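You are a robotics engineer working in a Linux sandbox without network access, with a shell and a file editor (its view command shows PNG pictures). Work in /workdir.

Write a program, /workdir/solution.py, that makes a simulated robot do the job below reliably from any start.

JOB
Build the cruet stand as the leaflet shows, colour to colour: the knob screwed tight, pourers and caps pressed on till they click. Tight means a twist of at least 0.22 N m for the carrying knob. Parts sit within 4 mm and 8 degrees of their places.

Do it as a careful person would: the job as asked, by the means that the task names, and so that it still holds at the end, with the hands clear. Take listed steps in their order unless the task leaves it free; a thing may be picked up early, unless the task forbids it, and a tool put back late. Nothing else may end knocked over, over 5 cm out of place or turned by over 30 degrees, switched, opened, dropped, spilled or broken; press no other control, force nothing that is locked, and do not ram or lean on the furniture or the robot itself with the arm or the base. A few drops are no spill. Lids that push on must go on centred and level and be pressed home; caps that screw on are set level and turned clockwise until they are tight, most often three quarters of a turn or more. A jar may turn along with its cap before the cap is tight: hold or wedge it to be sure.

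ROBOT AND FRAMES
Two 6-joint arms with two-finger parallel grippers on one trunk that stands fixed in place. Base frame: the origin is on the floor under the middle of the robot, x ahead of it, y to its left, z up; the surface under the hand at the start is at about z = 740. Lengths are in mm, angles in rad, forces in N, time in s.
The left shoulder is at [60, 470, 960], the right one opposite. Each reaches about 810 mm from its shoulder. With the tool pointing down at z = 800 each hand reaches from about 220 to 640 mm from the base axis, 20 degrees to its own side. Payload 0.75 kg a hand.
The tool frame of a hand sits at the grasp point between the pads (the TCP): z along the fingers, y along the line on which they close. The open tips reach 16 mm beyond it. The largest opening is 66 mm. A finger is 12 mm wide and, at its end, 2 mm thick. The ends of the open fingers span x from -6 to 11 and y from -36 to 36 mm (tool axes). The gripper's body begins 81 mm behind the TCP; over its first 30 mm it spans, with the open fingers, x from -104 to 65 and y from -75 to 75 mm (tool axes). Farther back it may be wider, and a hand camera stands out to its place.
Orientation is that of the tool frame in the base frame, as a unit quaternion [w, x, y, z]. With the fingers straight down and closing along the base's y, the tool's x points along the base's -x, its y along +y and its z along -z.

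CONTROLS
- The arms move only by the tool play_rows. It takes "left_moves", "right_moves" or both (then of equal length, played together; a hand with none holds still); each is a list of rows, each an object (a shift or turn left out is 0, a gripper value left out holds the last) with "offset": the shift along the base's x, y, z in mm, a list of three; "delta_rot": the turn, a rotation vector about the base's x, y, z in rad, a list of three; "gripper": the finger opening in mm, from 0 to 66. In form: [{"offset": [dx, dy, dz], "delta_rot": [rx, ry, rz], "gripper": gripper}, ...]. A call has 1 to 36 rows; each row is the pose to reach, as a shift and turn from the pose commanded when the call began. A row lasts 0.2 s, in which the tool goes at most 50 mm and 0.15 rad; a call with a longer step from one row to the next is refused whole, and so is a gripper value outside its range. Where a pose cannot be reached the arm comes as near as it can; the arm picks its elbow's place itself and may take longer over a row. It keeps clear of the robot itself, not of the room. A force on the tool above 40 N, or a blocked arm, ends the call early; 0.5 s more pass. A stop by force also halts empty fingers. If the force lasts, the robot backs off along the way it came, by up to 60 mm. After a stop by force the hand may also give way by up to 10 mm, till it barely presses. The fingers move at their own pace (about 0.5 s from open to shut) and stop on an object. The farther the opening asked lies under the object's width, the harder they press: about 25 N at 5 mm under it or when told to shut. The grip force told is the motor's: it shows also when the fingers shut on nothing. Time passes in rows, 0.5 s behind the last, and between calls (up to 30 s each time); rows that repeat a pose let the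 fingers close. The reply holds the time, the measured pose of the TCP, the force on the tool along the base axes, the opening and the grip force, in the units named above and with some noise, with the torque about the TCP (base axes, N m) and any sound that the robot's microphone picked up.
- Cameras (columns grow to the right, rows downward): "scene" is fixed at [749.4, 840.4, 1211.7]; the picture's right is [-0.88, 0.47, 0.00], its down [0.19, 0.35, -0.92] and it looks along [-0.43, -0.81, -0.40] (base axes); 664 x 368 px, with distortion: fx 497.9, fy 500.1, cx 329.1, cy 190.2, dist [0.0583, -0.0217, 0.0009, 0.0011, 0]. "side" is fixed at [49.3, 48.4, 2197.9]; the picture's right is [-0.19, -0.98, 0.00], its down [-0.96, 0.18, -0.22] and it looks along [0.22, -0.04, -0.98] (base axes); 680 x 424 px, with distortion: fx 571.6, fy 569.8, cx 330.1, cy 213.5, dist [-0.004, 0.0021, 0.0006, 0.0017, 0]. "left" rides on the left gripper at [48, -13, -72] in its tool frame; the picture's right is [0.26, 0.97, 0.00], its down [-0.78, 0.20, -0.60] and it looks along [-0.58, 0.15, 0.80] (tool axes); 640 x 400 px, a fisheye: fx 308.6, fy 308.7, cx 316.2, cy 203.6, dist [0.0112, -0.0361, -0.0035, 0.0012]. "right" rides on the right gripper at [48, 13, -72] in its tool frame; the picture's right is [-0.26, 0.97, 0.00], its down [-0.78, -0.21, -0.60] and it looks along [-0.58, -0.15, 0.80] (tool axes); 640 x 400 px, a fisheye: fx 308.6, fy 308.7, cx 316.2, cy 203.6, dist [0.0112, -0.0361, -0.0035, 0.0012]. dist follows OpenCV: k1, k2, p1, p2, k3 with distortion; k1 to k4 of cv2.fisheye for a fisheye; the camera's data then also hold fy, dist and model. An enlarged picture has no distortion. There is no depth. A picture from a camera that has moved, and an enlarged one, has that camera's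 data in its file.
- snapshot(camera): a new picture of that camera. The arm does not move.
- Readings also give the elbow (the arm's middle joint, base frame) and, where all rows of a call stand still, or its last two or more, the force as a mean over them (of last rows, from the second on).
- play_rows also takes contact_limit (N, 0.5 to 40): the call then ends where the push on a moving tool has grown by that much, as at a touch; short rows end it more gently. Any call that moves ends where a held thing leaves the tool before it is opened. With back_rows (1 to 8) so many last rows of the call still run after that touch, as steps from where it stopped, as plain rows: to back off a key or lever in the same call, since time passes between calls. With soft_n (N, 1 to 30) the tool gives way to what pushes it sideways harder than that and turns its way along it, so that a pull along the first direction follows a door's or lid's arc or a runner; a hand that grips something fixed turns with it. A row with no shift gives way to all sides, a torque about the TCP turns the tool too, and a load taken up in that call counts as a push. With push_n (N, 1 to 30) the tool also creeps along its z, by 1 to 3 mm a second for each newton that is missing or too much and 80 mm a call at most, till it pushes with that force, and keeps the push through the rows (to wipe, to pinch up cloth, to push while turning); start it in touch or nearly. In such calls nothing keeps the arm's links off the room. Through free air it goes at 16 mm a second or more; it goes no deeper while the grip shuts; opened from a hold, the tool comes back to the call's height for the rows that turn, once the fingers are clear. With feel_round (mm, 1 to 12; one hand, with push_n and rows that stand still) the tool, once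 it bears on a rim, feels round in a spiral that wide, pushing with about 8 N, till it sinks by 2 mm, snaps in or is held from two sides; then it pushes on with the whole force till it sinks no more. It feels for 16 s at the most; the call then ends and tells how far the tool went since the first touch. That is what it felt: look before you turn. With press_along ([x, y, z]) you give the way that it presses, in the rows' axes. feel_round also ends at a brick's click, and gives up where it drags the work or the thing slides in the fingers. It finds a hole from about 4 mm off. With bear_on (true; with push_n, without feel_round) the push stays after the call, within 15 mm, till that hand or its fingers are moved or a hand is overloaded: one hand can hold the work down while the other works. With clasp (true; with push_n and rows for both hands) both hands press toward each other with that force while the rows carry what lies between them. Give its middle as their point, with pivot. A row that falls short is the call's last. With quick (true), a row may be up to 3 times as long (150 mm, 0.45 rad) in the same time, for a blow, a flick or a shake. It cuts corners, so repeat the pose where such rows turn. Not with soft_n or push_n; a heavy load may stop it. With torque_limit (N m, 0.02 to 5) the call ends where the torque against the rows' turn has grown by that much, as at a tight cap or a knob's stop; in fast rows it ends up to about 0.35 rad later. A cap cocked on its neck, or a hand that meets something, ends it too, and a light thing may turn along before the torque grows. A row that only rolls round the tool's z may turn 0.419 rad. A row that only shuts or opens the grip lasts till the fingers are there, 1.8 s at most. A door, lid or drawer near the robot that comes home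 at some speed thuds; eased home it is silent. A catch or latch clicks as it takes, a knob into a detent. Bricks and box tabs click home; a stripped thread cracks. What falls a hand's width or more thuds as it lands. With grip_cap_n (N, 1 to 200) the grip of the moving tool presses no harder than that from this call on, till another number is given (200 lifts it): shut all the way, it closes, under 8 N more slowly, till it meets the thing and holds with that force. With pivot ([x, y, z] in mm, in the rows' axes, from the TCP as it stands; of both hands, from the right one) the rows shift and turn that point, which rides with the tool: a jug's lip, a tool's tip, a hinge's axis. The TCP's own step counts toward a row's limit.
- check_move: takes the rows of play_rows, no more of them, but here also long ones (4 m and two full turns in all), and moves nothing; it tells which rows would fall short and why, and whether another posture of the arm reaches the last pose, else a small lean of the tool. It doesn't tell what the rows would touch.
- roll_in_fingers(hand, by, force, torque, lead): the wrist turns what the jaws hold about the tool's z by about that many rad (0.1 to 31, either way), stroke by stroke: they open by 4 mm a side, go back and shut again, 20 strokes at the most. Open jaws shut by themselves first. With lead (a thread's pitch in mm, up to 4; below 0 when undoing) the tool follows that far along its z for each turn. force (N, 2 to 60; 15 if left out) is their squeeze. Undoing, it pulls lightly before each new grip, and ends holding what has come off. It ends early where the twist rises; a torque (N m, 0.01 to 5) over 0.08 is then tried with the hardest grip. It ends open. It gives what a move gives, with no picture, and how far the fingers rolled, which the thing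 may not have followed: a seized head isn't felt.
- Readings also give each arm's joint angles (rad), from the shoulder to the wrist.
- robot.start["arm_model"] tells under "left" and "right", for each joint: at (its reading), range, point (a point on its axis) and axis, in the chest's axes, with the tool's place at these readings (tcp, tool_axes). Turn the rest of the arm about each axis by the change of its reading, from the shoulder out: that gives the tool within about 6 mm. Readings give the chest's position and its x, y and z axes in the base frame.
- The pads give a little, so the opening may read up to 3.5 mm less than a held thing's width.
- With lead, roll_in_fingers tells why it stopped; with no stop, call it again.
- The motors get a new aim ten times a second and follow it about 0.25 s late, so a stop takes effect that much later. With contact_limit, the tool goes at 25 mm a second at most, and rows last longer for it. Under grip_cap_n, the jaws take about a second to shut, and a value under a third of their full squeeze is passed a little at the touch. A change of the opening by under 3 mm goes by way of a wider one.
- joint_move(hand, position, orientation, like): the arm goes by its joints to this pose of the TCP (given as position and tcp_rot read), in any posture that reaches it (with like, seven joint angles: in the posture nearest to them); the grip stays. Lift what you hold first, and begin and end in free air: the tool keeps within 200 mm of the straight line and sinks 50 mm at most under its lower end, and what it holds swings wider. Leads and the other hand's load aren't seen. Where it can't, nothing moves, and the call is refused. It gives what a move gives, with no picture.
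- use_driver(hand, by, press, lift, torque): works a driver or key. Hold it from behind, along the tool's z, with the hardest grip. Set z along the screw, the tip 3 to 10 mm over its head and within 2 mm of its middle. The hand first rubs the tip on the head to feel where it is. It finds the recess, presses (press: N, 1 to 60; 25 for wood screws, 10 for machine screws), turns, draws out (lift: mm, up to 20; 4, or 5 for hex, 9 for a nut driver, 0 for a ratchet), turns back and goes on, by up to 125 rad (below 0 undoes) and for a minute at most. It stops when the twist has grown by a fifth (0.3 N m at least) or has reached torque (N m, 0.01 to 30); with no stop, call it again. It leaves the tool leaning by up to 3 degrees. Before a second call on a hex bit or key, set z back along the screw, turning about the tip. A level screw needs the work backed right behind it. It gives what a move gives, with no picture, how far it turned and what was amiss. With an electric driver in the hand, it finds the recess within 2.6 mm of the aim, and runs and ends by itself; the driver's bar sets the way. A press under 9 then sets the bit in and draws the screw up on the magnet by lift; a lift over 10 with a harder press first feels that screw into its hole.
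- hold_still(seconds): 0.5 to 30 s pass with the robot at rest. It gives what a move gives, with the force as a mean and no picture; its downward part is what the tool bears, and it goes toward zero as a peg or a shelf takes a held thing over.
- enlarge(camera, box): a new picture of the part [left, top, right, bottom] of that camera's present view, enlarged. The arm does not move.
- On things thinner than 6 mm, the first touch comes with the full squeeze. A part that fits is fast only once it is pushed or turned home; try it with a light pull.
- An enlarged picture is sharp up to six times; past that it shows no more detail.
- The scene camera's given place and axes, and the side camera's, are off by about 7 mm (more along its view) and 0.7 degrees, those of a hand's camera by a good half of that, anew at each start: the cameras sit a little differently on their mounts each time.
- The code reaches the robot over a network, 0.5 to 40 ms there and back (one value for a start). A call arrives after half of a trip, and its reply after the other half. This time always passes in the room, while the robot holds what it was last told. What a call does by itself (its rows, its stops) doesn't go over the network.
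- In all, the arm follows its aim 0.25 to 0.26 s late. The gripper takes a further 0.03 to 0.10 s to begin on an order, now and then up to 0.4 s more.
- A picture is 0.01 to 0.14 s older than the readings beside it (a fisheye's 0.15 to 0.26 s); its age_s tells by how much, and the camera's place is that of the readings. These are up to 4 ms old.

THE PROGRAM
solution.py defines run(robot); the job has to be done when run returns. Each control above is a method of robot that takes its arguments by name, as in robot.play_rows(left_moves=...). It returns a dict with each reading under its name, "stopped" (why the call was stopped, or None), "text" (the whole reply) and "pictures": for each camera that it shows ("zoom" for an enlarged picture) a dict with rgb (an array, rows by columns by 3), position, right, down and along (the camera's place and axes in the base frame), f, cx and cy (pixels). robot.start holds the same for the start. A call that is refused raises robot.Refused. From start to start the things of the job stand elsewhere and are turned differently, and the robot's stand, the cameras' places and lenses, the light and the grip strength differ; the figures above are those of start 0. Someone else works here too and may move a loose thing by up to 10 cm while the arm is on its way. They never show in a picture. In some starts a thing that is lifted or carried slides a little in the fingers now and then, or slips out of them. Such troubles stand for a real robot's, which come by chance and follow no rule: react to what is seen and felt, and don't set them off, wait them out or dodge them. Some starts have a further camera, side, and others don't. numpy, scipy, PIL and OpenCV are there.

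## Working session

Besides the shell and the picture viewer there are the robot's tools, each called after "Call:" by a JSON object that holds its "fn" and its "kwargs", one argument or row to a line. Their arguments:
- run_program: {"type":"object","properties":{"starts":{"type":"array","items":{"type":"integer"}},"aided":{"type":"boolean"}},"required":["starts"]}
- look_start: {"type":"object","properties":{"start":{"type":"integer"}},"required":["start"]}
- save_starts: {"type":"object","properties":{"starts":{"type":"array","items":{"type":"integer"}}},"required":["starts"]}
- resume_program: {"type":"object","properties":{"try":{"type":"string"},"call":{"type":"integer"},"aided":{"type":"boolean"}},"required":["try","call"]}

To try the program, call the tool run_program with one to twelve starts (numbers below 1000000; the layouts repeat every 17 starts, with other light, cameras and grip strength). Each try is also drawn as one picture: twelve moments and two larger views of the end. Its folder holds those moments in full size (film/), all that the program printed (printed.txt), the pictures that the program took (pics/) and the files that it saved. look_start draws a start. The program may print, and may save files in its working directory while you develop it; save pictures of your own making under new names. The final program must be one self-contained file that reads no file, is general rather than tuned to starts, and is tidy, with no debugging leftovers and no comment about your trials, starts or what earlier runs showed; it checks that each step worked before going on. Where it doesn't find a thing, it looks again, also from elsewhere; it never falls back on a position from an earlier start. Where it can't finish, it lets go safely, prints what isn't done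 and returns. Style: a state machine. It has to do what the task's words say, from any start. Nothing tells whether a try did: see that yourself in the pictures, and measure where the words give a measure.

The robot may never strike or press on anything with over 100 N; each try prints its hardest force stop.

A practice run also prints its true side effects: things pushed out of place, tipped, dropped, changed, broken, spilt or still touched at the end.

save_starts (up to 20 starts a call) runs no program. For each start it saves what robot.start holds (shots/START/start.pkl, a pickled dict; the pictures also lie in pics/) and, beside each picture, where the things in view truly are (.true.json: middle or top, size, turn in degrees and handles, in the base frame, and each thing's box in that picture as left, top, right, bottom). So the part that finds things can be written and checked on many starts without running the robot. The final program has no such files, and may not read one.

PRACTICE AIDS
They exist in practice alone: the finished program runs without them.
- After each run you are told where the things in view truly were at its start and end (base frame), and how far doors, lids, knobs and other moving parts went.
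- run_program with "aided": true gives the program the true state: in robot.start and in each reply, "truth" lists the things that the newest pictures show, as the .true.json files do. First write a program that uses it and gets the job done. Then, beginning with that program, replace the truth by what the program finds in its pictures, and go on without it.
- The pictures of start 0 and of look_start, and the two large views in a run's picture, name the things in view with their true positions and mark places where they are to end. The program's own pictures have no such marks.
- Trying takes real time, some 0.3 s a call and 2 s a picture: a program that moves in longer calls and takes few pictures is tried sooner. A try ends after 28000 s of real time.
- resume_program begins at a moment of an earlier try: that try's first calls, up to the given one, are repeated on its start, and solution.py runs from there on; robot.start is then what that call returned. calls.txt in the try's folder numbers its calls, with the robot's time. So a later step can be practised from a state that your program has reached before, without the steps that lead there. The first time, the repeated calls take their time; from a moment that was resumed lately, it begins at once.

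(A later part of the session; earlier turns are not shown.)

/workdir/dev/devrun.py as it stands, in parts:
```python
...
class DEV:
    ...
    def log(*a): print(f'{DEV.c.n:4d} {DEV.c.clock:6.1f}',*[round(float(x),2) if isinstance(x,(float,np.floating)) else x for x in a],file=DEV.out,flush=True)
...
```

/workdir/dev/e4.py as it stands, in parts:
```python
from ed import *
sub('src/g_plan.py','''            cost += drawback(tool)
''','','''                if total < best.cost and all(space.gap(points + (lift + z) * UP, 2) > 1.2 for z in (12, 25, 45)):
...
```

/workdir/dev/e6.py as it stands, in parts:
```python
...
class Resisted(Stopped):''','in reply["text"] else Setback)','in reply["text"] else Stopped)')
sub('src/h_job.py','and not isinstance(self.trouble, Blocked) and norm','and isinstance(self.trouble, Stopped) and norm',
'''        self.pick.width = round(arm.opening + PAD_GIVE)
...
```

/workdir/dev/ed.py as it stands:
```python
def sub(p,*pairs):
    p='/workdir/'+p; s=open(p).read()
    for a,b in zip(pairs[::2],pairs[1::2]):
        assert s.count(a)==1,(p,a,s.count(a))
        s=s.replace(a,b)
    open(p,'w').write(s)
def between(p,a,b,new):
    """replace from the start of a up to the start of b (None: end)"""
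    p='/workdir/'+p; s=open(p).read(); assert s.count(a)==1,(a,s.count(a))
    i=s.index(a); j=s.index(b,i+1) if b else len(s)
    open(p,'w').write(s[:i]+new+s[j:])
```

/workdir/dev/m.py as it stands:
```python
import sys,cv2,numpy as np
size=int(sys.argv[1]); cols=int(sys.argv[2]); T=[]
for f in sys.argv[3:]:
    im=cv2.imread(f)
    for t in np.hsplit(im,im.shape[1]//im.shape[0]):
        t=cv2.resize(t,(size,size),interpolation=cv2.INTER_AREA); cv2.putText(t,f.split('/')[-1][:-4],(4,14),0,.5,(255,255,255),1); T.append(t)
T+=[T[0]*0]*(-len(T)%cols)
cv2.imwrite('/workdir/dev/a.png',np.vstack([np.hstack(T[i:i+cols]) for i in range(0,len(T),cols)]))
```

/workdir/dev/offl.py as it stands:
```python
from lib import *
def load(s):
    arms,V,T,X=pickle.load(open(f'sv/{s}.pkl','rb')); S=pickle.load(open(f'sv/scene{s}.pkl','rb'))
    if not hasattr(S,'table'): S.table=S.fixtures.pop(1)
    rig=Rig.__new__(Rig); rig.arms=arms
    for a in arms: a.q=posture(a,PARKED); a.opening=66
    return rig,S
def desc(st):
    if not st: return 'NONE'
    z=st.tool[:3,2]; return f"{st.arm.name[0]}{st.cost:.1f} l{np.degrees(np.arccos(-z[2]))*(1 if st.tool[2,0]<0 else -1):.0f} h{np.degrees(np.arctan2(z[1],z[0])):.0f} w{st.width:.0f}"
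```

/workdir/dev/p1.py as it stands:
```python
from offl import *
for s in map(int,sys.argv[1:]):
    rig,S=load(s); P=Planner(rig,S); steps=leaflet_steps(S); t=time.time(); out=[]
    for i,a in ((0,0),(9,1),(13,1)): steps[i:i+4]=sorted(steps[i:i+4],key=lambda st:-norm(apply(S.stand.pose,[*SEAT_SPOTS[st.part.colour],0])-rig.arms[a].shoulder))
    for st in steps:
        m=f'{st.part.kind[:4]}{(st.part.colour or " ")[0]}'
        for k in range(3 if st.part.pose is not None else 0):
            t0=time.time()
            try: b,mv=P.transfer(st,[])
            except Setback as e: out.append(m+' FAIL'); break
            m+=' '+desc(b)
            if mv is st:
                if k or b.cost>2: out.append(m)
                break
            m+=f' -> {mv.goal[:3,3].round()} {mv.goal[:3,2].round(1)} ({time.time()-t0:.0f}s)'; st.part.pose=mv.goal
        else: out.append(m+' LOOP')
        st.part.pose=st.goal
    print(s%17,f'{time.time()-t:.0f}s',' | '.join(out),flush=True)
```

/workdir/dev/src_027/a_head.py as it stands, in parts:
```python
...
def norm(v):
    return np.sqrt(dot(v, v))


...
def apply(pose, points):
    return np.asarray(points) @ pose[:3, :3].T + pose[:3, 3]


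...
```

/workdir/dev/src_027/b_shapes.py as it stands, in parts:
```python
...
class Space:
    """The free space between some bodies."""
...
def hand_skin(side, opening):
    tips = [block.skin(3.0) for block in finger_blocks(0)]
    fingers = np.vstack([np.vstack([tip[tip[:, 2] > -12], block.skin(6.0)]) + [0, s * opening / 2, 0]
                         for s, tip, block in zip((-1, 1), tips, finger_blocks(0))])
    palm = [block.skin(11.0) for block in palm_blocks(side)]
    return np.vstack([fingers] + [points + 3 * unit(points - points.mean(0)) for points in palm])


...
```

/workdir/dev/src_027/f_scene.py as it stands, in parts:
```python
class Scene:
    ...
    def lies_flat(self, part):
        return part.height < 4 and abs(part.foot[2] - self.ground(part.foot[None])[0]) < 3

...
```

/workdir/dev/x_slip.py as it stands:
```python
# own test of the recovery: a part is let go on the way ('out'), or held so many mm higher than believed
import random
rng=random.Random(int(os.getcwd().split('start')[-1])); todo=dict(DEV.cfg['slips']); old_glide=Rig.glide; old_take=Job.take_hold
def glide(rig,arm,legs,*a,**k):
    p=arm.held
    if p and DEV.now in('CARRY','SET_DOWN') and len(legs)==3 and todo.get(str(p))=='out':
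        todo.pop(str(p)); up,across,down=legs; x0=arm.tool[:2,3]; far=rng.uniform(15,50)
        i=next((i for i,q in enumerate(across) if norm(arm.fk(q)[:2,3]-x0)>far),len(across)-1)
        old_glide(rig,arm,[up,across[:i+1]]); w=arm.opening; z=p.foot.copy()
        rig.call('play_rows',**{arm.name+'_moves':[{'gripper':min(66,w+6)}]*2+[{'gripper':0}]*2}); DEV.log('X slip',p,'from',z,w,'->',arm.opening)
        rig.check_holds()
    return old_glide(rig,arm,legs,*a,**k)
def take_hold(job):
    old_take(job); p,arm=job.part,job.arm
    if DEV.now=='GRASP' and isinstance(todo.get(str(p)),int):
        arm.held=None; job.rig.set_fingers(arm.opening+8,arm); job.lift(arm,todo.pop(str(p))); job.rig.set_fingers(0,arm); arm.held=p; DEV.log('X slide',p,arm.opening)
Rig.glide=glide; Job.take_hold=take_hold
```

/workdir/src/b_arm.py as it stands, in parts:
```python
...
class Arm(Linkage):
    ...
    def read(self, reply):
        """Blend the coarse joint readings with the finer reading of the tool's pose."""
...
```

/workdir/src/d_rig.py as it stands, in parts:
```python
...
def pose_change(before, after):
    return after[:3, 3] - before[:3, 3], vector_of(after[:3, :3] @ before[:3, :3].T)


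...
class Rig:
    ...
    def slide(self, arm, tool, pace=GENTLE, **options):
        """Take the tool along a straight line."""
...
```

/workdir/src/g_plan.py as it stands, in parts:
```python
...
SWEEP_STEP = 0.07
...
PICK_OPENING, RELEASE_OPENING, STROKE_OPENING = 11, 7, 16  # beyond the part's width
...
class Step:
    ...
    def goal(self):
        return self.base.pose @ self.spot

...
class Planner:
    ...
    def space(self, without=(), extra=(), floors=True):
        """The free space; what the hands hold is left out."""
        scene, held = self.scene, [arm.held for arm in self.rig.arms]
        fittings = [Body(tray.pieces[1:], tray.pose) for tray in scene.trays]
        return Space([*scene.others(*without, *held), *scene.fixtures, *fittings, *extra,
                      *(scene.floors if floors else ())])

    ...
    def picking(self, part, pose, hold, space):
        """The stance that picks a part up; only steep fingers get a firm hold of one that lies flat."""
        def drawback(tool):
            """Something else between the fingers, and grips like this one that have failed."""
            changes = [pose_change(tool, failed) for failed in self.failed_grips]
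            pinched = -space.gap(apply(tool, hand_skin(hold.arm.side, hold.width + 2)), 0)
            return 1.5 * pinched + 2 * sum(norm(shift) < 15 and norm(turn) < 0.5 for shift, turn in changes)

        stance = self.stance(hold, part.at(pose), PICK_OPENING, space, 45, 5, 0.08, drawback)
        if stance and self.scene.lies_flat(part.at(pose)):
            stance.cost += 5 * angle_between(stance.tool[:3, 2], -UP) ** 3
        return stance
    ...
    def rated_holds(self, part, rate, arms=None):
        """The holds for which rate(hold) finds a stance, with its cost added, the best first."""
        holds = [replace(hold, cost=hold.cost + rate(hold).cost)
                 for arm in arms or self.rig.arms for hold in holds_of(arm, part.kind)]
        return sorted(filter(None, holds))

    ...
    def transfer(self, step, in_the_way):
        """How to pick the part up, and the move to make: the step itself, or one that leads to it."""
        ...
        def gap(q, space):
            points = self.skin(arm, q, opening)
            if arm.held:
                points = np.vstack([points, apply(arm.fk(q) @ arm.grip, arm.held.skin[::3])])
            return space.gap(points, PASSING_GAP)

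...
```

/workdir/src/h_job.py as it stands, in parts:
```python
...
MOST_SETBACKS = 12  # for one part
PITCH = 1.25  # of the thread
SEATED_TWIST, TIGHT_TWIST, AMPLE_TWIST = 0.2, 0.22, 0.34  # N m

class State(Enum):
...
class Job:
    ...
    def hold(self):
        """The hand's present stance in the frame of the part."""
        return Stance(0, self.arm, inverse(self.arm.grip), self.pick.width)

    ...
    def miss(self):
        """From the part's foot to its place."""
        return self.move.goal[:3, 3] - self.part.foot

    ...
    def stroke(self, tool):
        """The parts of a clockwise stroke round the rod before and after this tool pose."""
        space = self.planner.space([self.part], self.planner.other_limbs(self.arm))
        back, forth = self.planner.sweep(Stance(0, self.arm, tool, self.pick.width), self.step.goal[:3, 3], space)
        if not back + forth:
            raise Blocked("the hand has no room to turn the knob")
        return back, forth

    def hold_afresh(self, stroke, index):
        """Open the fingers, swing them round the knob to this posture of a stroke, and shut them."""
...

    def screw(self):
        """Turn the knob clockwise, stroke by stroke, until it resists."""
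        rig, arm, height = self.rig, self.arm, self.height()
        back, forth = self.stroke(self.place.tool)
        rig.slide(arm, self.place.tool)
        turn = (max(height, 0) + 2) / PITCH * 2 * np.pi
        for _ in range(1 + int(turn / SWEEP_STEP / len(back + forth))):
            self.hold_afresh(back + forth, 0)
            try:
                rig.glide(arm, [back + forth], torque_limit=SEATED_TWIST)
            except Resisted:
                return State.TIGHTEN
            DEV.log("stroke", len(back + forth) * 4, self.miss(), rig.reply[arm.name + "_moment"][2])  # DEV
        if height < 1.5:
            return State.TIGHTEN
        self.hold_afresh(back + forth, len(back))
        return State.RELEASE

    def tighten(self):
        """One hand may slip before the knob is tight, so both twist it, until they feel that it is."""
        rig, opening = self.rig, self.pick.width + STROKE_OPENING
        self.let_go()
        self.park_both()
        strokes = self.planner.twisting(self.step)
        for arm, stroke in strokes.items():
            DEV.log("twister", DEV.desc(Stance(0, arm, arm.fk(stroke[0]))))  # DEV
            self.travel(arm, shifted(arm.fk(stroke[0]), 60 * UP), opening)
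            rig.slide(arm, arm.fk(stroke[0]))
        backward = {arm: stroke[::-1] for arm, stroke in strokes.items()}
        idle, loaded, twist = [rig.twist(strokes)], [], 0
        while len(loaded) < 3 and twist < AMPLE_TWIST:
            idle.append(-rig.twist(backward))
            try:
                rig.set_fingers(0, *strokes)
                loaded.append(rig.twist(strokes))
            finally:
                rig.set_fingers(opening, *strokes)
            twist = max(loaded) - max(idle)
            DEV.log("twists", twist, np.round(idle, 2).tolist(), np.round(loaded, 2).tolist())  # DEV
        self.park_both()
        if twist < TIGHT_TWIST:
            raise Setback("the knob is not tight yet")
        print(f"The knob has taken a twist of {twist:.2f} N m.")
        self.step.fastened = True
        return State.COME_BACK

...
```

Call:
{"fn": "run_program", "kwargs": {
  "starts": [296,297,298,299,300],
  "aided": true
}}

```text
start 296: the program ran to its end; ended at 2206 s after 1500 calls; force stops 0; side effects: none; picture: runs/029_start296/film.png
truly, at the start (base frame, mm): cruet stand middle [455.0, -18.0, 823.0], turned -85.0 degrees; olive oil cruet middle [391.0, 453.0, 764.0], turned 176.0 degrees; sesame oil cruet middle [313.0, 453.0, 764.0], turned 1.0 degrees; wine vinegar cruet middle [544.0, 293.0, 810.0], turned 104.0 degrees; cider vinegar cruet middle [578.0, 398.0, 802.0], turned -125.0 degrees; beech column middle [466.0, 245.0, 799.0], turned -90.0 degrees; neck guard middle [486.0, -239.0, 756.0], turned 77.0 degrees; beech collar middle [254.0, 134.0, 746.0], turned 119.0 degrees; brass washer middle [321.0, 245.0, 757.0], turned -90.0 degrees; carrying knob middle [381.0, 212.0, 782.0], turned -83.0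 degrees; green pourer middle [264.0, -75.0, 768.0], turned -13.0 degrees; yellow pourer middle [416.0, -485.0, 753.0], turned -178.0 degrees; red pourer middle [327.0, -436.0, 768.0], turned -153.0 degrees; blue pourer middle [287.0, 53.0, 768.0], turned -57.0 degrees; green dust cap middle [269.0, -430.0, 747.0], turned 172.0 degrees; yellow dust cap middle [236.0, -147.0, 749.0], turned -80.0 degrees
truly, at the end (base frame, mm): cruet stand middle [454.0, -15.0, 823.0], turned -87.0 degrees; olive oil cruet middle [451.0, 45.0, 820.0], turned -91.0 degrees; sesame oil cruet middle [394.0, -18.0, 820.0], turned -104.0 degrees; wine vinegar cruet middle [458.0, -75.0, 820.0], turned 124.0 degrees; cider vinegar cruet middle [513.0, -12.0, 820.0], turned -115.0 degrees; beech column middle [454.0, -15.0, 809.0], turned -69.0 degrees; neck guard middle [454.0, -15.0, 869.0], turned -177.0 degrees; beech collar middle [454.0, -15.0, 883.0], turned -141.0 degrees; brass washer middle [454.0, -15.0, 890.0], turned 143.0 degrees; carrying knob middle [454.0, -15.0, 925.0], turned -37.0 degrees; green pourer middle [264.0, -75.0, 768.0], turned -13.0 degrees; yellow pourer middle [416.0, -485.0, 753.0], turned -178.0 degrees; red pourer middle [327.0, -436.0, 768.0], turned -153.0 degrees; blue pourer middle [287.0, 53.0, 768.0], turned -57.0 degrees; green dust cap middle [269.0, -430.0, 747.0], turned 172.0 degrees; yellow dust cap middle [236.0, -147.0, 749.0], turned -80.0 degrees
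Setback: the red cruet has slipped
Setback: stopped in row 8 (left hand): the held thing left the tool; the commanded pose is now the measured one
Setback: the blue cruet has slipped
The blue cruet is in its place.
Setback: the fingers missed the red cruet
Setback: the red cruet is not to be seen
The yellow cruet is in its place.
Setback: stopped in row 8 (left hand): the held thing left the tool; the commanded pose is now the measured one
The red cruet is in its place.
The green cruet is in its place.
Setback: the column has slipped
The column is in its place.
Setback: stopped in row 9 (right hand): the held thing left the tool; the commanded pose is now the measured one
The guard is in its place.
Setback: the collar has slipped
The collar is in its place.
The washer is in its place.
Setback: the knob has slipped
The knob has taken a twist of 0.46 N m.
The knob is in its place.

start 297: the program ran to its end; ended at 1816 s after 1221 calls; force stops 0; side effects: none; picture: runs/029_start297/film.png
truly, at the start (base frame, mm): cruet stand middle [470.0, -15.0, 823.0], turned -91.0 degrees; olive oil cruet middle [291.0, 163.0, 802.0], turned 123.0 degrees; sesame oil cruet middle [470.0, 413.0, 802.0], turned -87.0 degrees; wine vinegar cruet middle [726.0, 249.0, 802.0], turned 89.0 degrees; cider vinegar cruet middle [602.0, 137.0, 810.0], turned -118.0 degrees; beech column middle [516.0, 245.0, 799.0], turned -90.0 degrees; neck guard middle [534.0, -250.0, 756.0], turned -90.0 degrees; beech collar middle [354.0, 407.0, 746.0], turned 112.0 degrees; brass washer middle [371.0, 245.0, 757.0], turned -90.0 degrees; carrying knob middle [608.0, -31.0, 774.0], turned 179.0 degrees; green pourer middle [286.0, -32.0, 768.0], turned -147.0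 degrees; yellow pourer middle [478.0, -424.0, 768.0], turned -138.0 degrees; red pourer middle [302.0, -123.0, 768.0], turned -178.0 degrees; blue pourer middle [281.0, -426.0, 768.0], turned 131.0 degrees; green dust cap middle [390.0, -137.0, 747.0], turned -6.0 degrees; yellow dust cap middle [421.0, -441.0, 749.0], turned 87.0 degrees
truly, at the end (base frame, mm): cruet stand middle [470.0, -15.0, 823.0], turned -91.0 degrees; olive oil cruet middle [471.0, 44.0, 820.0], turned 35.0 degrees; sesame oil cruet middle [410.0, -14.0, 820.0], turned 162.0 degrees; wine vinegar cruet middle [469.0, -75.0, 820.0], turned 130.0 degrees; cider vinegar cruet middle [531.0, -16.0, 820.0], turned 147.0 degrees; beech column middle [470.0, -15.0, 809.0], turned 134.0 degrees; neck guard middle [470.0, -15.0, 869.0], turned -2.0 degrees; beech collar middle [470.0, -15.0, 883.0], turned -64.0 degrees; brass washer middle [470.0, -15.0, 890.0], turned 64.0 degrees; carrying knob middle [470.0, -15.0, 925.0], turned 85.0 degrees; green pourer middle [286.0, -32.0, 768.0], turned -147.0 degrees; yellow pourer middle [478.0, -424.0, 768.0], turned -138.0 degrees; red pourer middle [302.0, -123.0, 768.0], turned -178.0 degrees; blue pourer middle [281.0, -426.0, 768.0], turned 131.0 degrees; green dust cap middle [390.0, -137.0, 747.0], turned -6.0 degrees; yellow dust cap middle [421.0, -441.0, 749.0], turned 87.0 degrees
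The red cruet is in its place.
The blue cruet is in its place.
Setback: the yellow cruet has slipped
The yellow cruet is in its place.
The green cruet is in its place.
The column is in its place.
Setback: the guard has slipped
The guard is in its place.
The collar is in its place.
Setback: the washer has slipped
Setback: the fingers missed the washer
Setback: the washer is not to be seen
Setback: stopped in row 15 (left hand): the held thing left the tool; the commanded pose is now the measured one
The washer is in its place.
Setback: the knob is not tight yet
The knob has taken a twist of 0.40 N m.
The knob is in its place.

start 298: the program ran to its end; ended at 1736 s after 1241 calls; force stops 0; side effects: none; picture: runs/029_start298/film.png
truly, at the start (base frame, mm): cruet stand middle [498.0, 39.0, 823.0], turned -87.0 degrees; olive oil cruet middle [352.0, 124.0, 802.0], turned -179.0 degrees; sesame oil cruet middle [690.0, 334.0, 802.0], turned 90.0 degrees; wine vinegar cruet middle [589.0, 315.0, 810.0], turned -91.0 degrees; cider vinegar cruet middle [500.0, 222.0, 810.0], turned -180.0 degrees; beech column middle [516.0, 295.0, 799.0], turned -90.0 degrees; neck guard middle [534.0, -217.0, 756.0], turned -88.0 degrees; beech collar middle [292.0, 110.0, 746.0], turned -159.0 degrees; brass washer middle [371.0, 295.0, 757.0], turned -90.0 degrees; carrying knob middle [468.0, 391.0, 782.0], turned 56.0 degrees; green pourer middle [373.0, -399.0, 768.0], turned 148.0 degrees; yellow pourer middle [327.0, -129.0, 776.0], turned -27.0 degrees; red pourer middle [284.0, -340.0, 768.0], turned 91.0 degrees; blue pourer middle [342.0, 57.0, 768.0], turned 174.0 degrees; green dust cap middle [313.0, 3.0, 749.0], turned -94.0 degrees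; yellow dust cap middle [388.0, -261.0, 757.0], turned 22.0 degrees
truly, at the end (base frame, mm): cruet stand middle [498.0, 39.0, 823.0], turned -87.0 degrees; olive oil cruet middle [494.0, 100.0, 820.0], turned -161.0 degrees; sesame oil cruet middle [439.0, 36.0, 820.0], turned 49.0 degrees; wine vinegar cruet middle [502.0, -20.0, 820.0], turned -25.0 degrees; cider vinegar cruet middle [559.0, 43.0, 820.0], turned 52.0 degrees; beech column middle [499.0, 39.0, 809.0], turned -176.0 degrees; neck guard middle [498.0, 39.0, 869.0], turned 4.0 degrees; beech collar middle [498.0, 39.0, 883.0], turned 149.0 degrees; brass washer middle [498.0, 39.0, 890.0], turned 167.0 degrees; carrying knob middle [498.0, 39.0, 925.0], turned -93.0 degrees; green pourer middle [373.0, -399.0, 768.0], turned 148.0 degrees; yellow pourer middle [327.0, -129.0, 776.0], turned -27.0 degrees; red pourer middle [284.0, -340.0, 768.0], turned 91.0 degrees; blue pourer middle [342.0, 57.0, 768.0], turned 174.0 degrees; green dust cap middle [313.0, 3.0, 749.0], turned -94.0 degrees; yellow dust cap middle [388.0, -261.0, 757.0], turned 22.0 degrees
Setback: the red cruet has slipped
The red cruet is in its place.
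The blue cruet is in its place.
The yellow cruet is in its place.
Setback: the green cruet has slipped
The green cruet is in its place.
Setback: the column has slipped
The column is in its place.
The guard is in its place.
Setback: the collar has slipped
The collar is in its place.
Setback: the washer has slipped
Setback: stopped in row 4 (left hand): the held thing left the tool; the commanded pose is now the measured one
The washer is in its place.
Setback: the knob has slipped
The knob has taken a twist of 0.40 N m.
The knob is in its place.

start 299: the program ran to its end; ended at 1958 s after 1544 calls; force stops 0; side effects: none; picture: runs/029_start299/film.png
truly, at the start (base frame, mm): cruet stand middle [519.0, -15.0, 823.0], turned 1.0 degrees; olive oil cruet middle [438.0, 411.0, 802.0], turned 174.0 degrees; sesame oil cruet middle [337.0, -17.0, 802.0], turned -41.0 degrees; wine vinegar cruet middle [754.0, 353.0, 764.0], turned 92.0 degrees; cider vinegar cruet middle [580.0, 317.0, 810.0], turned -135.0 degrees; beech column middle [566.0, 245.0, 799.0], turned -90.0 degrees; neck guard middle [593.0, -252.0, 756.0], turned -89.0 degrees; beech collar middle [382.0, 161.0, 754.0], turned 150.0 degrees; brass washer middle [421.0, 245.0, 757.0], turned -90.0 degrees; carrying knob middle [341.0, 228.0, 774.0], turned -96.0 degrees; green pourer middle [667.0, -85.0, 768.0], turned -16.0 degrees; yellow pourer middle [459.0, -345.0, 776.0], turned 110.0 degrees; red pourer middle [330.0, -424.0, 768.0], turned -98.0 degrees; blue pourer middle [541.0, -401.0, 776.0], turned 2.0 degrees; green dust cap middle [636.0, -137.0, 749.0], turned 91.0 degrees; yellow dust cap middle [591.0, -382.0, 757.0], turned 118.0 degrees
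truly, at the end (base frame, mm): cruet stand middle [519.0, -15.0, 823.0], turned 1.0 degrees; olive oil cruet middle [458.0, -16.0, 820.0], turned -127.0 degrees; sesame oil cruet middle [519.0, -75.0, 820.0], turned -58.0 degrees; wine vinegar cruet middle [580.0, -14.0, 820.0], turned -5.0 degrees; cider vinegar cruet middle [518.0, 45.0, 820.0], turned -156.0 degrees; beech column middle [566.0, 245.0, 799.0], turned -90.0 degrees; neck guard middle [593.0, -252.0, 756.0], turned -89.0 degrees; beech collar middle [382.0, 161.0, 754.0], turned 150.0 degrees; brass washer middle [421.0, 245.0, 757.0], turned -90.0 degrees; carrying knob middle [341.0, 228.0, 774.0], turned -96.0 degrees; green pourer middle [458.0, -16.0, 895.0], turned 122.0 degrees; yellow pourer middle [519.0, -75.0, 895.0], turned -108.0 degrees; red pourer middle [580.0, -14.0, 895.0], turned 95.0 degrees; blue pourer middle [518.0, 45.0, 895.0], turned 112.0 degrees; green dust cap middle [458.0, -16.0, 920.0], turned 62.0 degrees; yellow dust cap middle [519.0, -75.0, 920.0], turned 152.0 degrees
The yellow cruet is in its place.
The red cruet is in its place.
The green cruet is in its place.
The blue cruet is in its place.
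Setback: the red pourer has slipped
The red pourer is in its place.
Setback: the blue pourer has slipped
The blue pourer is in its place.
The yellow pourer is in its place.
Setback: the green pourer has slipped
The green pourer is in its place.
Setback: the red cap has slipped
The red cap is in its place.
Setback: the blue cap has slipped
Setback: no hand can take hold of the blue cap
The yellow cap is in its place.
Setback: no hand can take hold of the blue cap
Setback: no hand can take hold of the blue cap
The green cap is in its place.
Setback: no hand can take hold of the blue cap
Setback: no hand can take hold of the blue cap
Setback: no hand can take hold of the blue cap
Setback: the ends of the blue cap cannot be told apart from here
Setback: no hand can take hold of the blue cap
Setback: the ends of the blue cap cannot be told apart from here
Setback: no hand can take hold of the blue cap
Setback: the ends of the blue cap cannot be told apart from here
Setback: the ends of the blue cap cannot be told apart from here
Setback: no hand can take hold of the blue cap
Setback: no hand can take hold of the blue cap
Setback: no hand can take hold of the blue cap
Setback: the ends of the blue cap cannot be told apart from here
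Not done: blue cap (the ends of the blue cap cannot be told apart from here).

start 300: the program ran to its end; ended at 1183 s after 936 calls; force stops 0; side effects: none; picture: runs/029_start300/film.png
truly, at the start (base frame, mm): cruet stand middle [445.0, -12.0, 823.0], turned -85.0 degrees; olive oil cruet middle [275.0, 320.0, 810.0], turned 61.0 degrees; sesame oil cruet middle [415.0, 469.0, 764.0], turned 1.0 degrees; wine vinegar cruet middle [228.0, 150.0, 802.0], turned 3.0 degrees; cider vinegar cruet middle [636.0, 269.0, 802.0], turned 144.0 degrees; beech column middle [466.0, 245.0, 799.0], turned -90.0 degrees; neck guard middle [484.0, -250.0, 756.0], turned -90.0 degrees; beech collar middle [353.0, 294.0, 754.0], turned -173.0 degrees; brass washer middle [321.0, 245.0, 757.0], turned -90.0 degrees; carrying knob middle [299.0, 90.0, 774.0], turned -3.0 degrees; green pourer middle [248.0, -218.0, 768.0], turned 91.0 degrees; yellow pourer middle [346.0, -255.0, 777.0], turned 36.0 degrees; red pourer middle [432.0, -424.0, 768.0], turned -46.0 degrees; blue pourer middle [248.0, -168.0, 768.0], turned 90.0 degrees; green dust cap middle [278.0, -322.0, 757.0], turned 62.0 degrees; yellow dust cap middle [383.0, -141.0, 749.0], turned 24.0 degrees
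truly, at the end (base frame, mm): cruet stand middle [445.0, -12.0, 823.0], turned -85.0 degrees; olive oil cruet middle [440.0, 48.0, 820.0], turned 145.0 degrees; sesame oil cruet middle [385.0, -17.0, 820.0], turned -162.0 degrees; wine vinegar cruet middle [450.0, -72.0, 820.0], turned 155.0 degrees; cider vinegar cruet middle [505.0, -7.0, 820.0], turned 127.0 degrees; beech column middle [466.0, 245.0, 799.0], turned -90.0 degrees; neck guard middle [484.0, -250.0, 756.0], turned -90.0 degrees; beech collar middle [353.0, 294.0, 754.0], turned -173.0 degrees; brass washer middle [321.0, 245.0, 757.0], turned -90.0 degrees; carrying knob middle [299.0, 90.0, 774.0], turned -3.0 degrees; green pourer middle [440.0, 48.0, 895.0], turned -49.0 degrees; yellow pourer middle [385.0, -17.0, 895.0], turned -120.0 degrees; red pourer middle [450.0, -72.0, 895.0], turned 85.0 degrees; blue pourer middle [505.0, -7.0, 895.0], turned -54.0 degrees; green dust cap middle [440.0, 48.0, 920.0], turned -86.0 degrees; yellow dust cap middle [385.0, -17.0, 920.0], turned -73.0 degrees
The red cruet is in its place.
The blue cruet is in its place.
The yellow cruet is in its place.
The green cruet is in its place.
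The blue pourer is in its place.
The green pourer is in its place.
Setback: the red pourer has slipped
The red pourer is in its place.
Setback: the yellow pourer has slipped
The yellow pourer is in its place.
The blue cap is in its place.
Setback: the green cap has slipped
The green cap is in its place.
The red cap is in its place.
Setback: the yellow cap has slipped
The yellow cap is in its place.
```

```bash
cd /workdir; for d in runs/029_*; do echo "## $d"; grep -E "SETBACK|CRASH|X sli|felt|GIVE_UP|STOP|Error" $d/log.txt | cut -c1-130 | head -30; done
```

```text
## runs/029_start296
 105  134.0 X slip red cruet from [565.2 269.4 895. ] 47.5 -> 0.0
 105  134.0 SETBACK the red cruet has slipped
 213  291.3 SETBACK stopped in row 8 (left hand): the held thing left the tool; the commanded pose is now the measured one
 350  481.0 X slide blue cruet 23.9
 351  482.6 SETBACK the blue cruet has slipped
 351  482.6 felt 23.9 [ -0.6  -0.1 114. ]
 419  570.4 SETBACK the fingers missed the red cruet
 424  581.1 SETBACK the red cruet is not to be seen
 568  790.4 SETBACK stopped in row 8 (left hand): the held thing left the tool; the commanded pose is now the measured one
 781 1095.3 X slip column from [484.7 180.2 886.7] 18.6 -> 0.0
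 781 1095.3 SETBACK the column has slipped
 936 1301.5 SETBACK stopped in row 9 (right hand): the held thing left the tool; the commanded pose is now the measured one
1092 1496.3 X slip collar from [270.6  90.6 889.4] 24.8 -> 0.1
1092 1496.3 SETBACK the collar has slipped
1282 1748.5 X slip knob from [400.6 159.8 917.1] 32.2 -> 0.0
1282 1748.5 SETBACK the knob has slipped
1500 2206.3 STOP
## runs/029_start297
 188  241.7 X slip yellow cruet from [496.8 385.8 923.5] 47.5 -> 0.1
 188  241.7 SETBACK the yellow cruet has slipped
 333  436.6 X slide green cruet 46.9
 425  556.9 X slip guard from [ 547.1 -207.1  986.8] 21.4 -> 0.0
 425  556.9 SETBACK the guard has slipped
 622  802.7 X slip washer from [361.2 193.5 919.5] 23.1 -> 0.0
 622  802.7 SETBACK the washer has slipped
 724  941.8 SETBACK the fingers missed the washer
 729  947.5 SETBACK the washer is not to be seen
 869 1143.8 SETBACK stopped in row 15 (left hand): the held thing left the tool; the commanded pose is now the measured one
1052 1386.5 X slide knob 33.2
1122 1498.2 SETBACK the knob is not tight yet
1221 1816.2 STOP
## runs/029_start298
 102  124.3 X slide red cruet 23.8
 103  125.9 SETBACK the red cruet has slipped
 103  125.9 felt 23.8 [  1.3   0.5 114.4]
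 233  278.1 X slip green cruet from [387.7 118.  863.6] 47.7 -> 0.0
 233  278.1 SETBACK the green cruet has slipped
 379  459.9 X slip column from [559.2 270.  862.7] 18.9 -> 0.0
 379  459.9 SETBACK the column has slipped
 582  734.4 X slip collar from [326.6 101.5 907. ] 25.1 -> 0.1
 582  734.4 SETBACK the collar has slipped
 731  919.8 X slip washer from [371.2 273.1 901.1] 23.2 -> 0.0
 731  919.8 SETBACK the washer has slipped
 836 1062.7 SETBACK stopped in row 4 (left hand): the held thing left the tool; the commanded pose is now the measured one
1015 1300.9 X slip knob from [513.9 367.7 826.5] 32.7 -> 0.2
1015 1300.9 SETBACK the knob has slipped
1241 1736.2 STOP
## runs/029_start299
 292  358.0 X slide red pourer 5.4
 293  359.6 SETBACK the red pourer has slipped
 293  359.6 felt 5.4 [ 0.3 -0.4 44.6]
 370  451.7 X slip blue pourer from [ 556.3 -367.   951.7] 25.5 -> 0.0
 370  451.7 SETBACK the blue pourer has slipped
 557  677.8 X slip green pourer from [635.9 -49.9 938.5] 25.5 -> 0.2
 557  677.8 SETBACK the green pourer has slipped
 708  876.5 X slip red cap from [ 354.1 -215.9  965. ] 13.0 -> 0.0
 708  876.5 SETBACK the red cap has slipped
 856 1074.5 X slip blue cap from [ 485.3 -394.7  931.5] 12.9 -> 0.5
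 856 1074.5 SETBACK the blue cap has slipped
 949 1189.2 SETBACK no hand can take hold of the blue cap
 994 1243.8 SETBACK no hand can take hold of the blue cap
 997 1249.0 SETBACK no hand can take hold of the blue cap
1062 1343.3 SETBACK no hand can take hold of the blue cap
1065 1348.6 SETBACK no hand can take hold of the blue cap
1068 1354.1 SETBACK no hand can take hold of the blue cap
1159 1466.2 SETBACK the ends of the blue cap cannot be told apart from here
1162 1469.7 SETBACK no hand can take hold of the blue cap
1165 1474.8 SETBACK the ends of the blue cap cannot be told apart from here
1287 1621.9 SETBACK no hand can take hold of the blue cap
1290 1627.1 SETBACK the ends of the blue cap cannot be told apart from here
1293 1630.8 SETBACK the ends of the blue cap cannot be told apart from here
1415 1791.4 SETBACK no hand can take hold of the blue cap
1418 1796.6 SETBACK no hand can take hold of the blue cap
1421 1802.1 SETBACK no hand can take hold of the blue cap
1542 1952.2 SETBACK the ends of the blue cap cannot be told apart from here
1542 1952.2 == GIVE_UP blue cap real 1781
## runs/029_start300
 353  445.9 X slip red pourer from [ 455.9 -388.6  850.4] 25.9 -> 0.0
 353  445.9 SETBACK the red pourer has slipped
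 495  626.1 X slide yellow pourer 5.7
 496  627.6 SETBACK the yellow pourer has slipped
 496  627.6 felt 5.7 [-0.   0.8 44. ]
 611  777.8 X slip green cap from [ 255.  -300.6  840. ] 13.3 -> 0.0
 611  777.8 SETBACK the green cap has slipped
 800 1006.7 X slip yellow cap from [ 390.  -117.2  912.4] 13.0 -> 0.0
 800 1006.7 SETBACK the yellow cap has slipped
```

```bash
cd /workdir; awk '$1>=195 && $1<=215 || $1>=405 && $1<=424 || $1>=548 && $1<=568' runs/029_start296/log.txt | grep -vE "grasp miss|==.*(CHOOSE|GRASP|REACH|RECOVER)|calib" | cut -c1-130; awk '$1>=712 && $1<=730 || $1>=850 && $1<=869' runs/029_start297/log.txt | grep -vE "==.*(CHOOSE|GRASP|REACH|RECOVER)|calib" | cut -c1-130; python dev/m.py 400 4 runs/029_start299/look/{0949,1159}_look.jpg $(ls runs/029_start296/look/04[01]*_reach.jpg runs/029_start296/look/0424_look.jpg runs/029_start297/look/07[12]*_reach.jpg runs/029_start297/look/0729_look.jpg)
```

```text
 195  240.7 == LOOK red cruet real 380
 198  269.3 look | red cruet m0.68 d[ 0.9 -2.4 -1.1] t89.6 | link [0. 0. 0.]
 198  269.3 pick l1.1 l29 h-11 w24 True
 201  274.5 reach | red cruet m0.49/0.52/0.41 d[ 0.3  0.9 -1.2] t89.5 | link [-0.3 -2.6 -0.2]
 206  279.9 closed 23.5 33.0 24
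 207  281.4 == CARRY red cruet real 406
 207  281.4 place l1.4 l100 h-16 w24
 207  281.4 watch r-0.7 l54 h80 w0
 210  287.2 stand | stand m0.73 d[0.9 0.4 0.6] t0.2 
 211  289.8 !! play_rows ['stopped in row 8 (left hand): the held thing left the tool; the commanded pose is now the measured one'
 213  291.3 SETBACK stopped in row 8 (left hand): the held thing left the tool; the commanded pose is now the measured one
 215  293.4 == SEARCH red cruet real 417
 407  546.7 check | blue cruet m0.60/0.62/0.56 d[-0.2  0.5 -1.5] t0.1 | stand m0.74/0.66/0.75 d[ 0.5  0.4 -0. ] t0.0 | link [-0.5 
 407  546.7 checked [ 0.8 -0.2  1.5] 0.06
 407  546.7 == LOOK red cruet real 642
 410  556.6 look | red cruet m0.54 d[ 1.6 -2.7 -0.5] t89.6 | link [0. 0. 0.]
 410  556.6 pick l1.6 l50 h-3 w24 True
 413  563.7 reach | red cruet m0.54/0.53/0.54 d[ 0.2  1.5 -1.1] t89.8 | link [-0.6 -2.6  1.3]
 419  570.4 closed 0.0 26.0 24
 419  570.4 SETBACK the fingers missed the red cruet
 421  572.5 == LOOK red cruet real 665
 424  581.1 look | red cruet m0.16 d[ 1.   0.2 -0.3] t91.7 | link [0. 0. 0.]
 424  581.1 SETBACK the red cruet is not to be seen
 424  581.1 == SEARCH red cruet real 670
 549  754.3 == CHECK yellow cruet real 821
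 552  755.3 check | yellow cruet m0.53/0.49/0.57 d[ 0.2  0.7 -1.3] t0.0 | stand m0.68/0.65/0.69 d[ 0.4  0.  -0. ] t0.1 | link [-0.
 552  755.3 checked [ 0.3 -0.6  1.3] 0.03
 552  755.3 == LOOK red cruet real 829
 556  770.8 look | red cruet m0.63 d[ 1.2 -1.2 -0.7] t89.7 | link [0. 0. 0.]
 556  770.8 pick l0.9 l21 h-55 w48 False
 559  779.3 reach | red cruet m0.50/0.55/0.45 d[-0.1  0.  -1.3] t89.2 | link [ 0.9 -1.2  0.5]
 564  785.2 closed 47.0 32.8 48
 565  786.7 == SET_DOWN red cruet real 851
 566  788.9 !! play_rows ['stopped in row 8 (left hand): the held thing left the tool; the commanded pose is now the measured one'
 568  790.4 SETBACK stopped in row 8 (left hand): the held thing left the tool; the commanded pose is now the measured one
 712  905.2 == LOOK washer real 963
 715  914.2 look | washer m0.82 d[ 0.4  0.4 -0.1] t0.0 | link [0. 0. 0.]
 715  914.2 pick l4.1 l30 h91 w24 True
 718  935.6 reach | washer m0.83/0.85/0.79 d[-0.3  0.6 -0.4] t0.4 | link [ 0.7 -1.2  0.6]
 719  937.0 grasp miss [ 0.7 -1.1 -9. ]
 720  937.9 grasp miss [ 0.6 -1.  -2.9]
 721  938.9 grasp miss [ 0.3 -0.8 -2.2]
 722  939.8 grasp miss [-1.5  1.  -2.1]
 724  941.8 closed 0.0 24.9 24
 724  941.8 SETBACK the fingers missed the washer
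 726  943.9 == LOOK washer real 999
 729  947.5 look | washer m0.01 d[1.  0.8 0. ] t0.4 | link [0. 0. 0.]
 729  947.5 SETBACK the washer is not to be seen
 729  947.5 == SEARCH washer real 1002
 852 1101.0 look | washer m0.89 d[0.1 0.2 0. ] t0.0 | link [0. 0. 0.]
 852 1101.0 pick l4.2 l-30 h107 w24 True
 855 1124.5 reach | washer m0.86/0.88/0.83 d[0.  0.1 0. ] t0.6 | link [ 0.1 -0.1 -0.3]
 856 1125.9 grasp miss [ 0.   0.9 -9.2]
 857 1126.9 grasp miss [-1.9  0.7 -5.9]
 858 1127.8 grasp miss [-1.5  0.4 -2. ]
 859 1128.7 grasp miss [-1.4  0.2 -1.8]
 860 1129.6 grasp miss [-1.4  0.2 -1.8]
 862 1131.7 closed 21.8 32.0 24
 863 1133.2 == CARRY washer real 1162
 863 1133.2 place l1.2 l-30 h-61 w24
 863 1133.2 watch r-0.6 l54 h120 w0
 866 1138.4 stand | stand m0.71 d[0.6 0.6 0.7] t0.1 
 867 1142.4 !! play_rows ['heard: thud', 'stopped in row 15 (left hand): the held thing left the tool; the commanded pose is now t
 869 1143.8 SETBACK stopped in row 15 (left hand): the held thing left the tool; the commanded pose is now the measured one
```

View /workdir/dev/a.png

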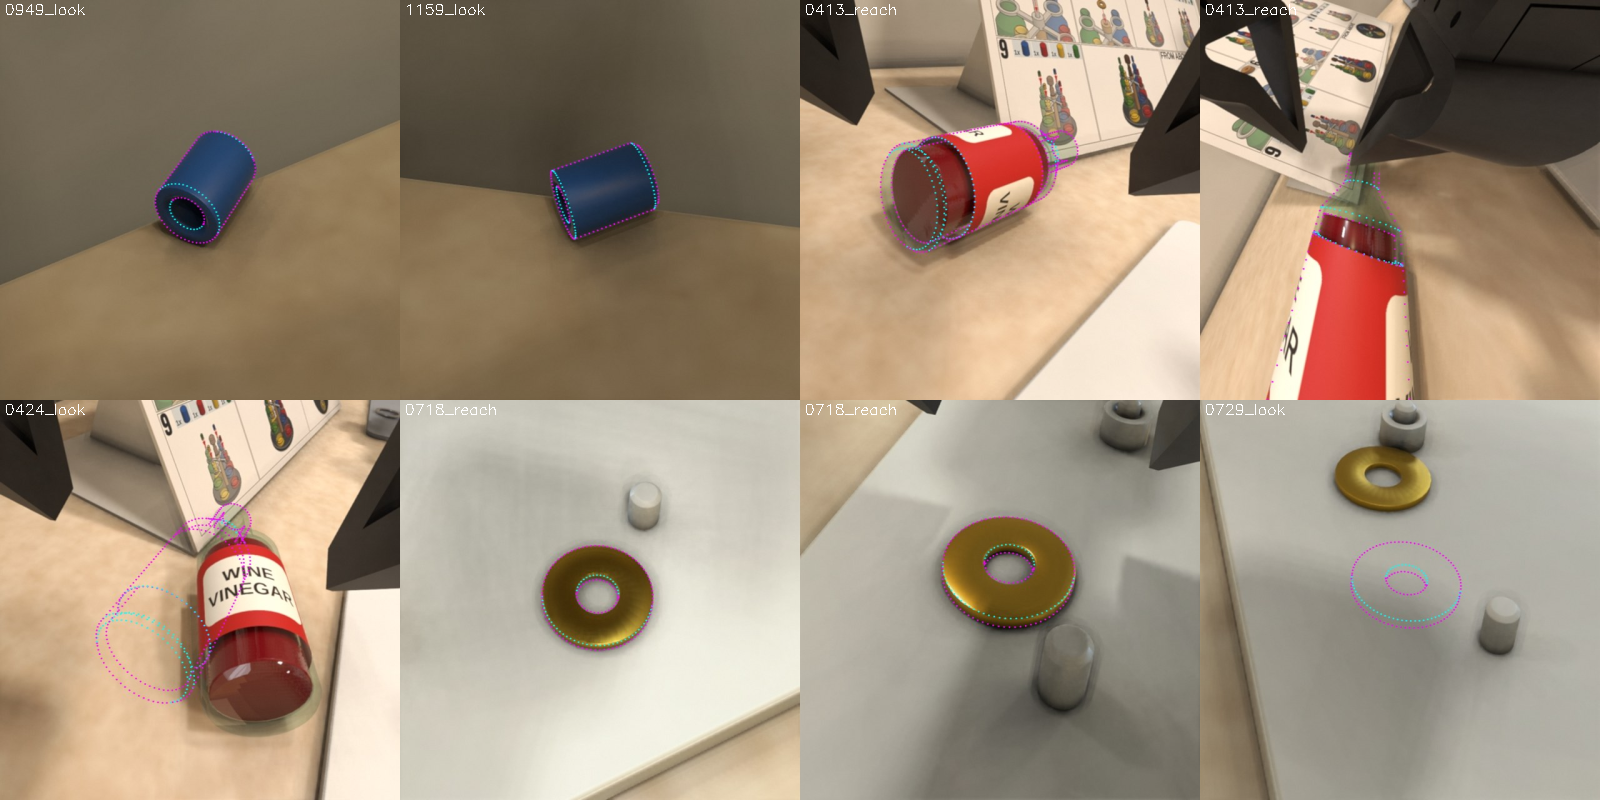

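```bash
cd /workdir/dev; export OMP_NUM_THREADS=1 OPENBLAS_NUM_THREADS=1; grep -B3 -E "pick .* w24" ../runs/02[2-8]*/log.txt | grep "look | .*cruet" | cut -c9-110; python - <<'E'
from offl import *
job=pickle.load(open('../runs/029_start299/ck/1062.pkl','rb')); P=job.planner; p=job.part; S=job.scene
print(p,p.foot,p.axis,S.right_edge)
sp=P.space([p])
H=P.rated_holds(p,lambda h:P.picking(p,p.pose,h,sp)); print([desc(P.picking(p,p.pose,h,sp)) for h in H[:5]])
sp=Space([S.table]); H=P.rated_holds(p,lambda h:P.picking(p,p.pose,h,sp)); print([desc(P.picking(p,p.pose,h,sp)) for h in H])
E
```

```text
022_start251/log.txt- 132  165.0 look | blue cruet m0.68 d[-0.2 -0.3  0. ] t0.2 | link [0. 0. 0.]
028_start285/log.txt- 133  170.0 look | blue cruet m0.67 d[ 0.  -0.3 -0.1] t0.2 | link [0. 0. 0.]
blue cap [ 554.74 -606.41  747.95] [-0.75 -0.66 -0.06] -618.0
[]
['r3.6 l-45 h46 w14', 'r3.5 l-16 h58 w14', 'r3.6 l-34 h33 w14', 'r3.6 l-28 h31 w14', 'r3.5 l-6 h-17 w14', 'r3.6 l9 h-100 w14', 'r3.6 l18 h-122 w14', 'r3.9 l-40 h47 w14', 'r3.9 l-22 h53 w14', 'r3.8 l-10 h67 w14', 'r3.4 l6 h95 w14', 'r3.5 l-13 h-114 w14', 'r3.5 l-27 h-128 w14', 'r3.8 l19 h25 w14', 'r4.6 l27 h-147 w14']
```

```bash
cd /workdir; python - <<'E'
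import glob,re
o=[]
for f in sorted(glob.glob('runs/02[3-9]*/log.txt')):
    L=open(f).read().split('\n'); h=[];deg=0;first=None
    for i,l in enumerate(L):
        if 'check | knob' in l: h.append(-float(L[i+1].split('[')[1].split(']')[0].split()[2]))
        if ' stroke ' in l: deg+=int(l.split()[3])
        if '== TIGHTEN' in l and first is None: first=deg
    if h and first: o.append((f[14:17],h[0],round(h[0]-first/360*1.25,1),h[-1]))
print(' '.join(f'{a}:{b}/{c}/{d}' for a,b,c,d in o))
E
```

```text
253:7.2/0.2/0.0 254:7.2/-0.4/-0.1 255:7.0/0.3/0.1 257:7.3/0.3/-0.1 256:7.4/0.1/0.1 261:7.3/0.0/0.3 262:7.3/-1.0/0.2 263:7.5/0.0/0.2 272:7.0/0.0/-0.1 273:7.1/-4.5/0.0 274:7.0/-0.3/-0.2 275:7.1/-3.9/-0.1 276:7.1/0.1/-0.0 277:7.1/-0.0/-0.2 278:7.1/-0.9/-0.0 279:7.0/3.1/-0.1 280:7.4/-0.1/0.0 281:7.1/3.8/-0.1 282:7.2/-0.3/0.1 283:7.0/0.0/-0.1 284:7.3/0.1/-0.0 285:6.8/-0.2/-0.4 286:7.1/-0.2/-0.2 287:7.1/-1.3/-0.0 288:7.1/0.0/-0.0 289:6.8/-0.2/-0.2 290:7.2/-4.4/0.0 291:7.2/0.2/-0.1 292:7.1/-1.4/-0.1 293:7.1/0.1/-0.0 294:7.2/0.1/-0.2 296:7.1/-0.1/-0.1 298:7.1/0.0/0.0
```

```bash
cd /workdir/dev; export OMP_NUM_THREADS=1 OPENBLAS_NUM_THREADS=1; cat > e7.py <<'E'
from ed import *
between('src/h_job.py','    def screw(self):','    def tighten(self):','''    def screw(self):
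        """Turn the knob clockwise, stroke by stroke, until it resists near the end of its thread."""
        rig, arm, height = self.rig, self.arm, self.height()
        back, forth = self.stroke(self.place.tool)
        rig.slide(arm, self.place.tool)
        lead = len(back + forth) * SWEEP_STEP / (2 * np.pi) * PITCH
        for left in np.arange(max(height, 0), -2, -lead):
            self.hold_afresh(back + forth, 0)
            try:
                rig.glide(arm, [back + forth], torque_limit=SEATED_TWIST)
            except Resisted:
                if left < NEARLY_HOME:
                    return State.TIGHTEN
            DEV.log("stroke", len(back + forth) * 4, self.miss(), rig.reply[arm.name + "_moment"][2])  # DEV
        if height < NEARLY_HOME:
            return State.TIGHTEN
        self.hold_afresh(back + forth, len(back))
        return State.RELEASE

''')
sub('src/h_job.py','PITCH = 1.25  # of the thread\n','PITCH, NEARLY_HOME = 1.25, 1.5  # of the thread\n')
sub('src/g_plan.py','''            """Something else between the fingers, and grips like this one that have failed."""
            changes = [pose_change(tool, failed) for failed in self.failed_grips]
            pinched = -space.gap(apply(tool, hand_skin(hold.arm.side, hold.width + 2)), 0)
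            return 1.5 * pinched + 2 * sum(norm(shift) < 15 and norm(turn) < 0.5 for shift, turn in changes)

        stance = self.stance(hold, part.at(pose), PICK_OPENING, space, 45, 5, 0.08, drawback)
        if stance and self.scene.lies_flat(part.at(pose)):
''','''            """Something else between the fingers, a weight beside them, and like grips that have failed."""
            pinched = -space.gap(apply(tool, hand_skin(hold.arm.side, hold.width + 2)), 0)
            leverage = WEIGHTS.get(part.kind, 0) * norm((apply(tool, PAD) - part.middle)[:2])
            changes = [pose_change(tool, failed) for failed in self.failed_grips]
            failures = sum(norm(shift) < 15 and norm(turn) < 0.5 for shift, turn in changes)
            return 1.5 * pinched + 0.05 * leverage + 2 * failures

        part = part.at(pose)
        stance = self.stance(hold, part, PICK_OPENING, space, 45, 5, 0.08, drawback)
        if stance and self.scene.lies_flat(part):
''')
E
python e7.py; awk 'length>120 && !/# DEV/{print FILENAME": "FNR}' ../src/*.py; python - <<'E'
from offl import *
for n in (198,410):
    job=pickle.load(open(f'../runs/029_start296/ck/{n}.pkl','rb')); P=job.planner
    t=time.time(); b,mv=P.transfer(job.step,[]); print(desc(b),mv is job.step,mv.goal[:3,2:].T.round(1).tolist(),round(time.time()-t,1))
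E
(python p1.py 172 174 > p1c.txt & python p1.py 177 185 > p1d.txt; wait); cat p1c.txt p1d.txt | cut -c1-300
```

```text
l1.0 l22 h-59 w48 False [[0.0, 1.0, 0.0], [488.0, 400.4, 764.0]] 9.4
l3.6 l-41 h15 w48 True [[-0.0, 0.0, 1.0], [461.9, -85.9, 758.0]] 1.1
2 58s cruer l1.0 l30 h-1 w48 -> [313. 350. 764.] [0. 1. 0.] (13s) l0.8 l-48 h-90 w48 | coll  l3.3 l54 h-78 w26 | capr r2.5 l-30 h67 w14 | capy r2.1 l-45 h66 w14
4 49s capg r4.0 l-11 h-87 w14 | capy r2.3 l-15 h-178 w14
7 61s coll  l3.3 l48 h-168 w26 | capb r2.2 l-45 h-58 w14 | capg r3.8 l21 h-103 w14 -> [ 448. -200.  754.] [-1.  0.  0.] (5s) r3.4 l-36 h-0 w14 | capy r2.0 l10 h170 w14
15 44s cruer l1.0 l30 h-9 w48 -> [350. -40. 764.] [-0.7 -0.7  0. ] (7s) r0.9 l-12 h-14 w48 | coll  l3.3 l36 h120 w26 | capg r2.7 l54 h-93 w14 | capb r2.3 l54 h-70 w14 | capr r3.4 l-38 h-95 w14
```

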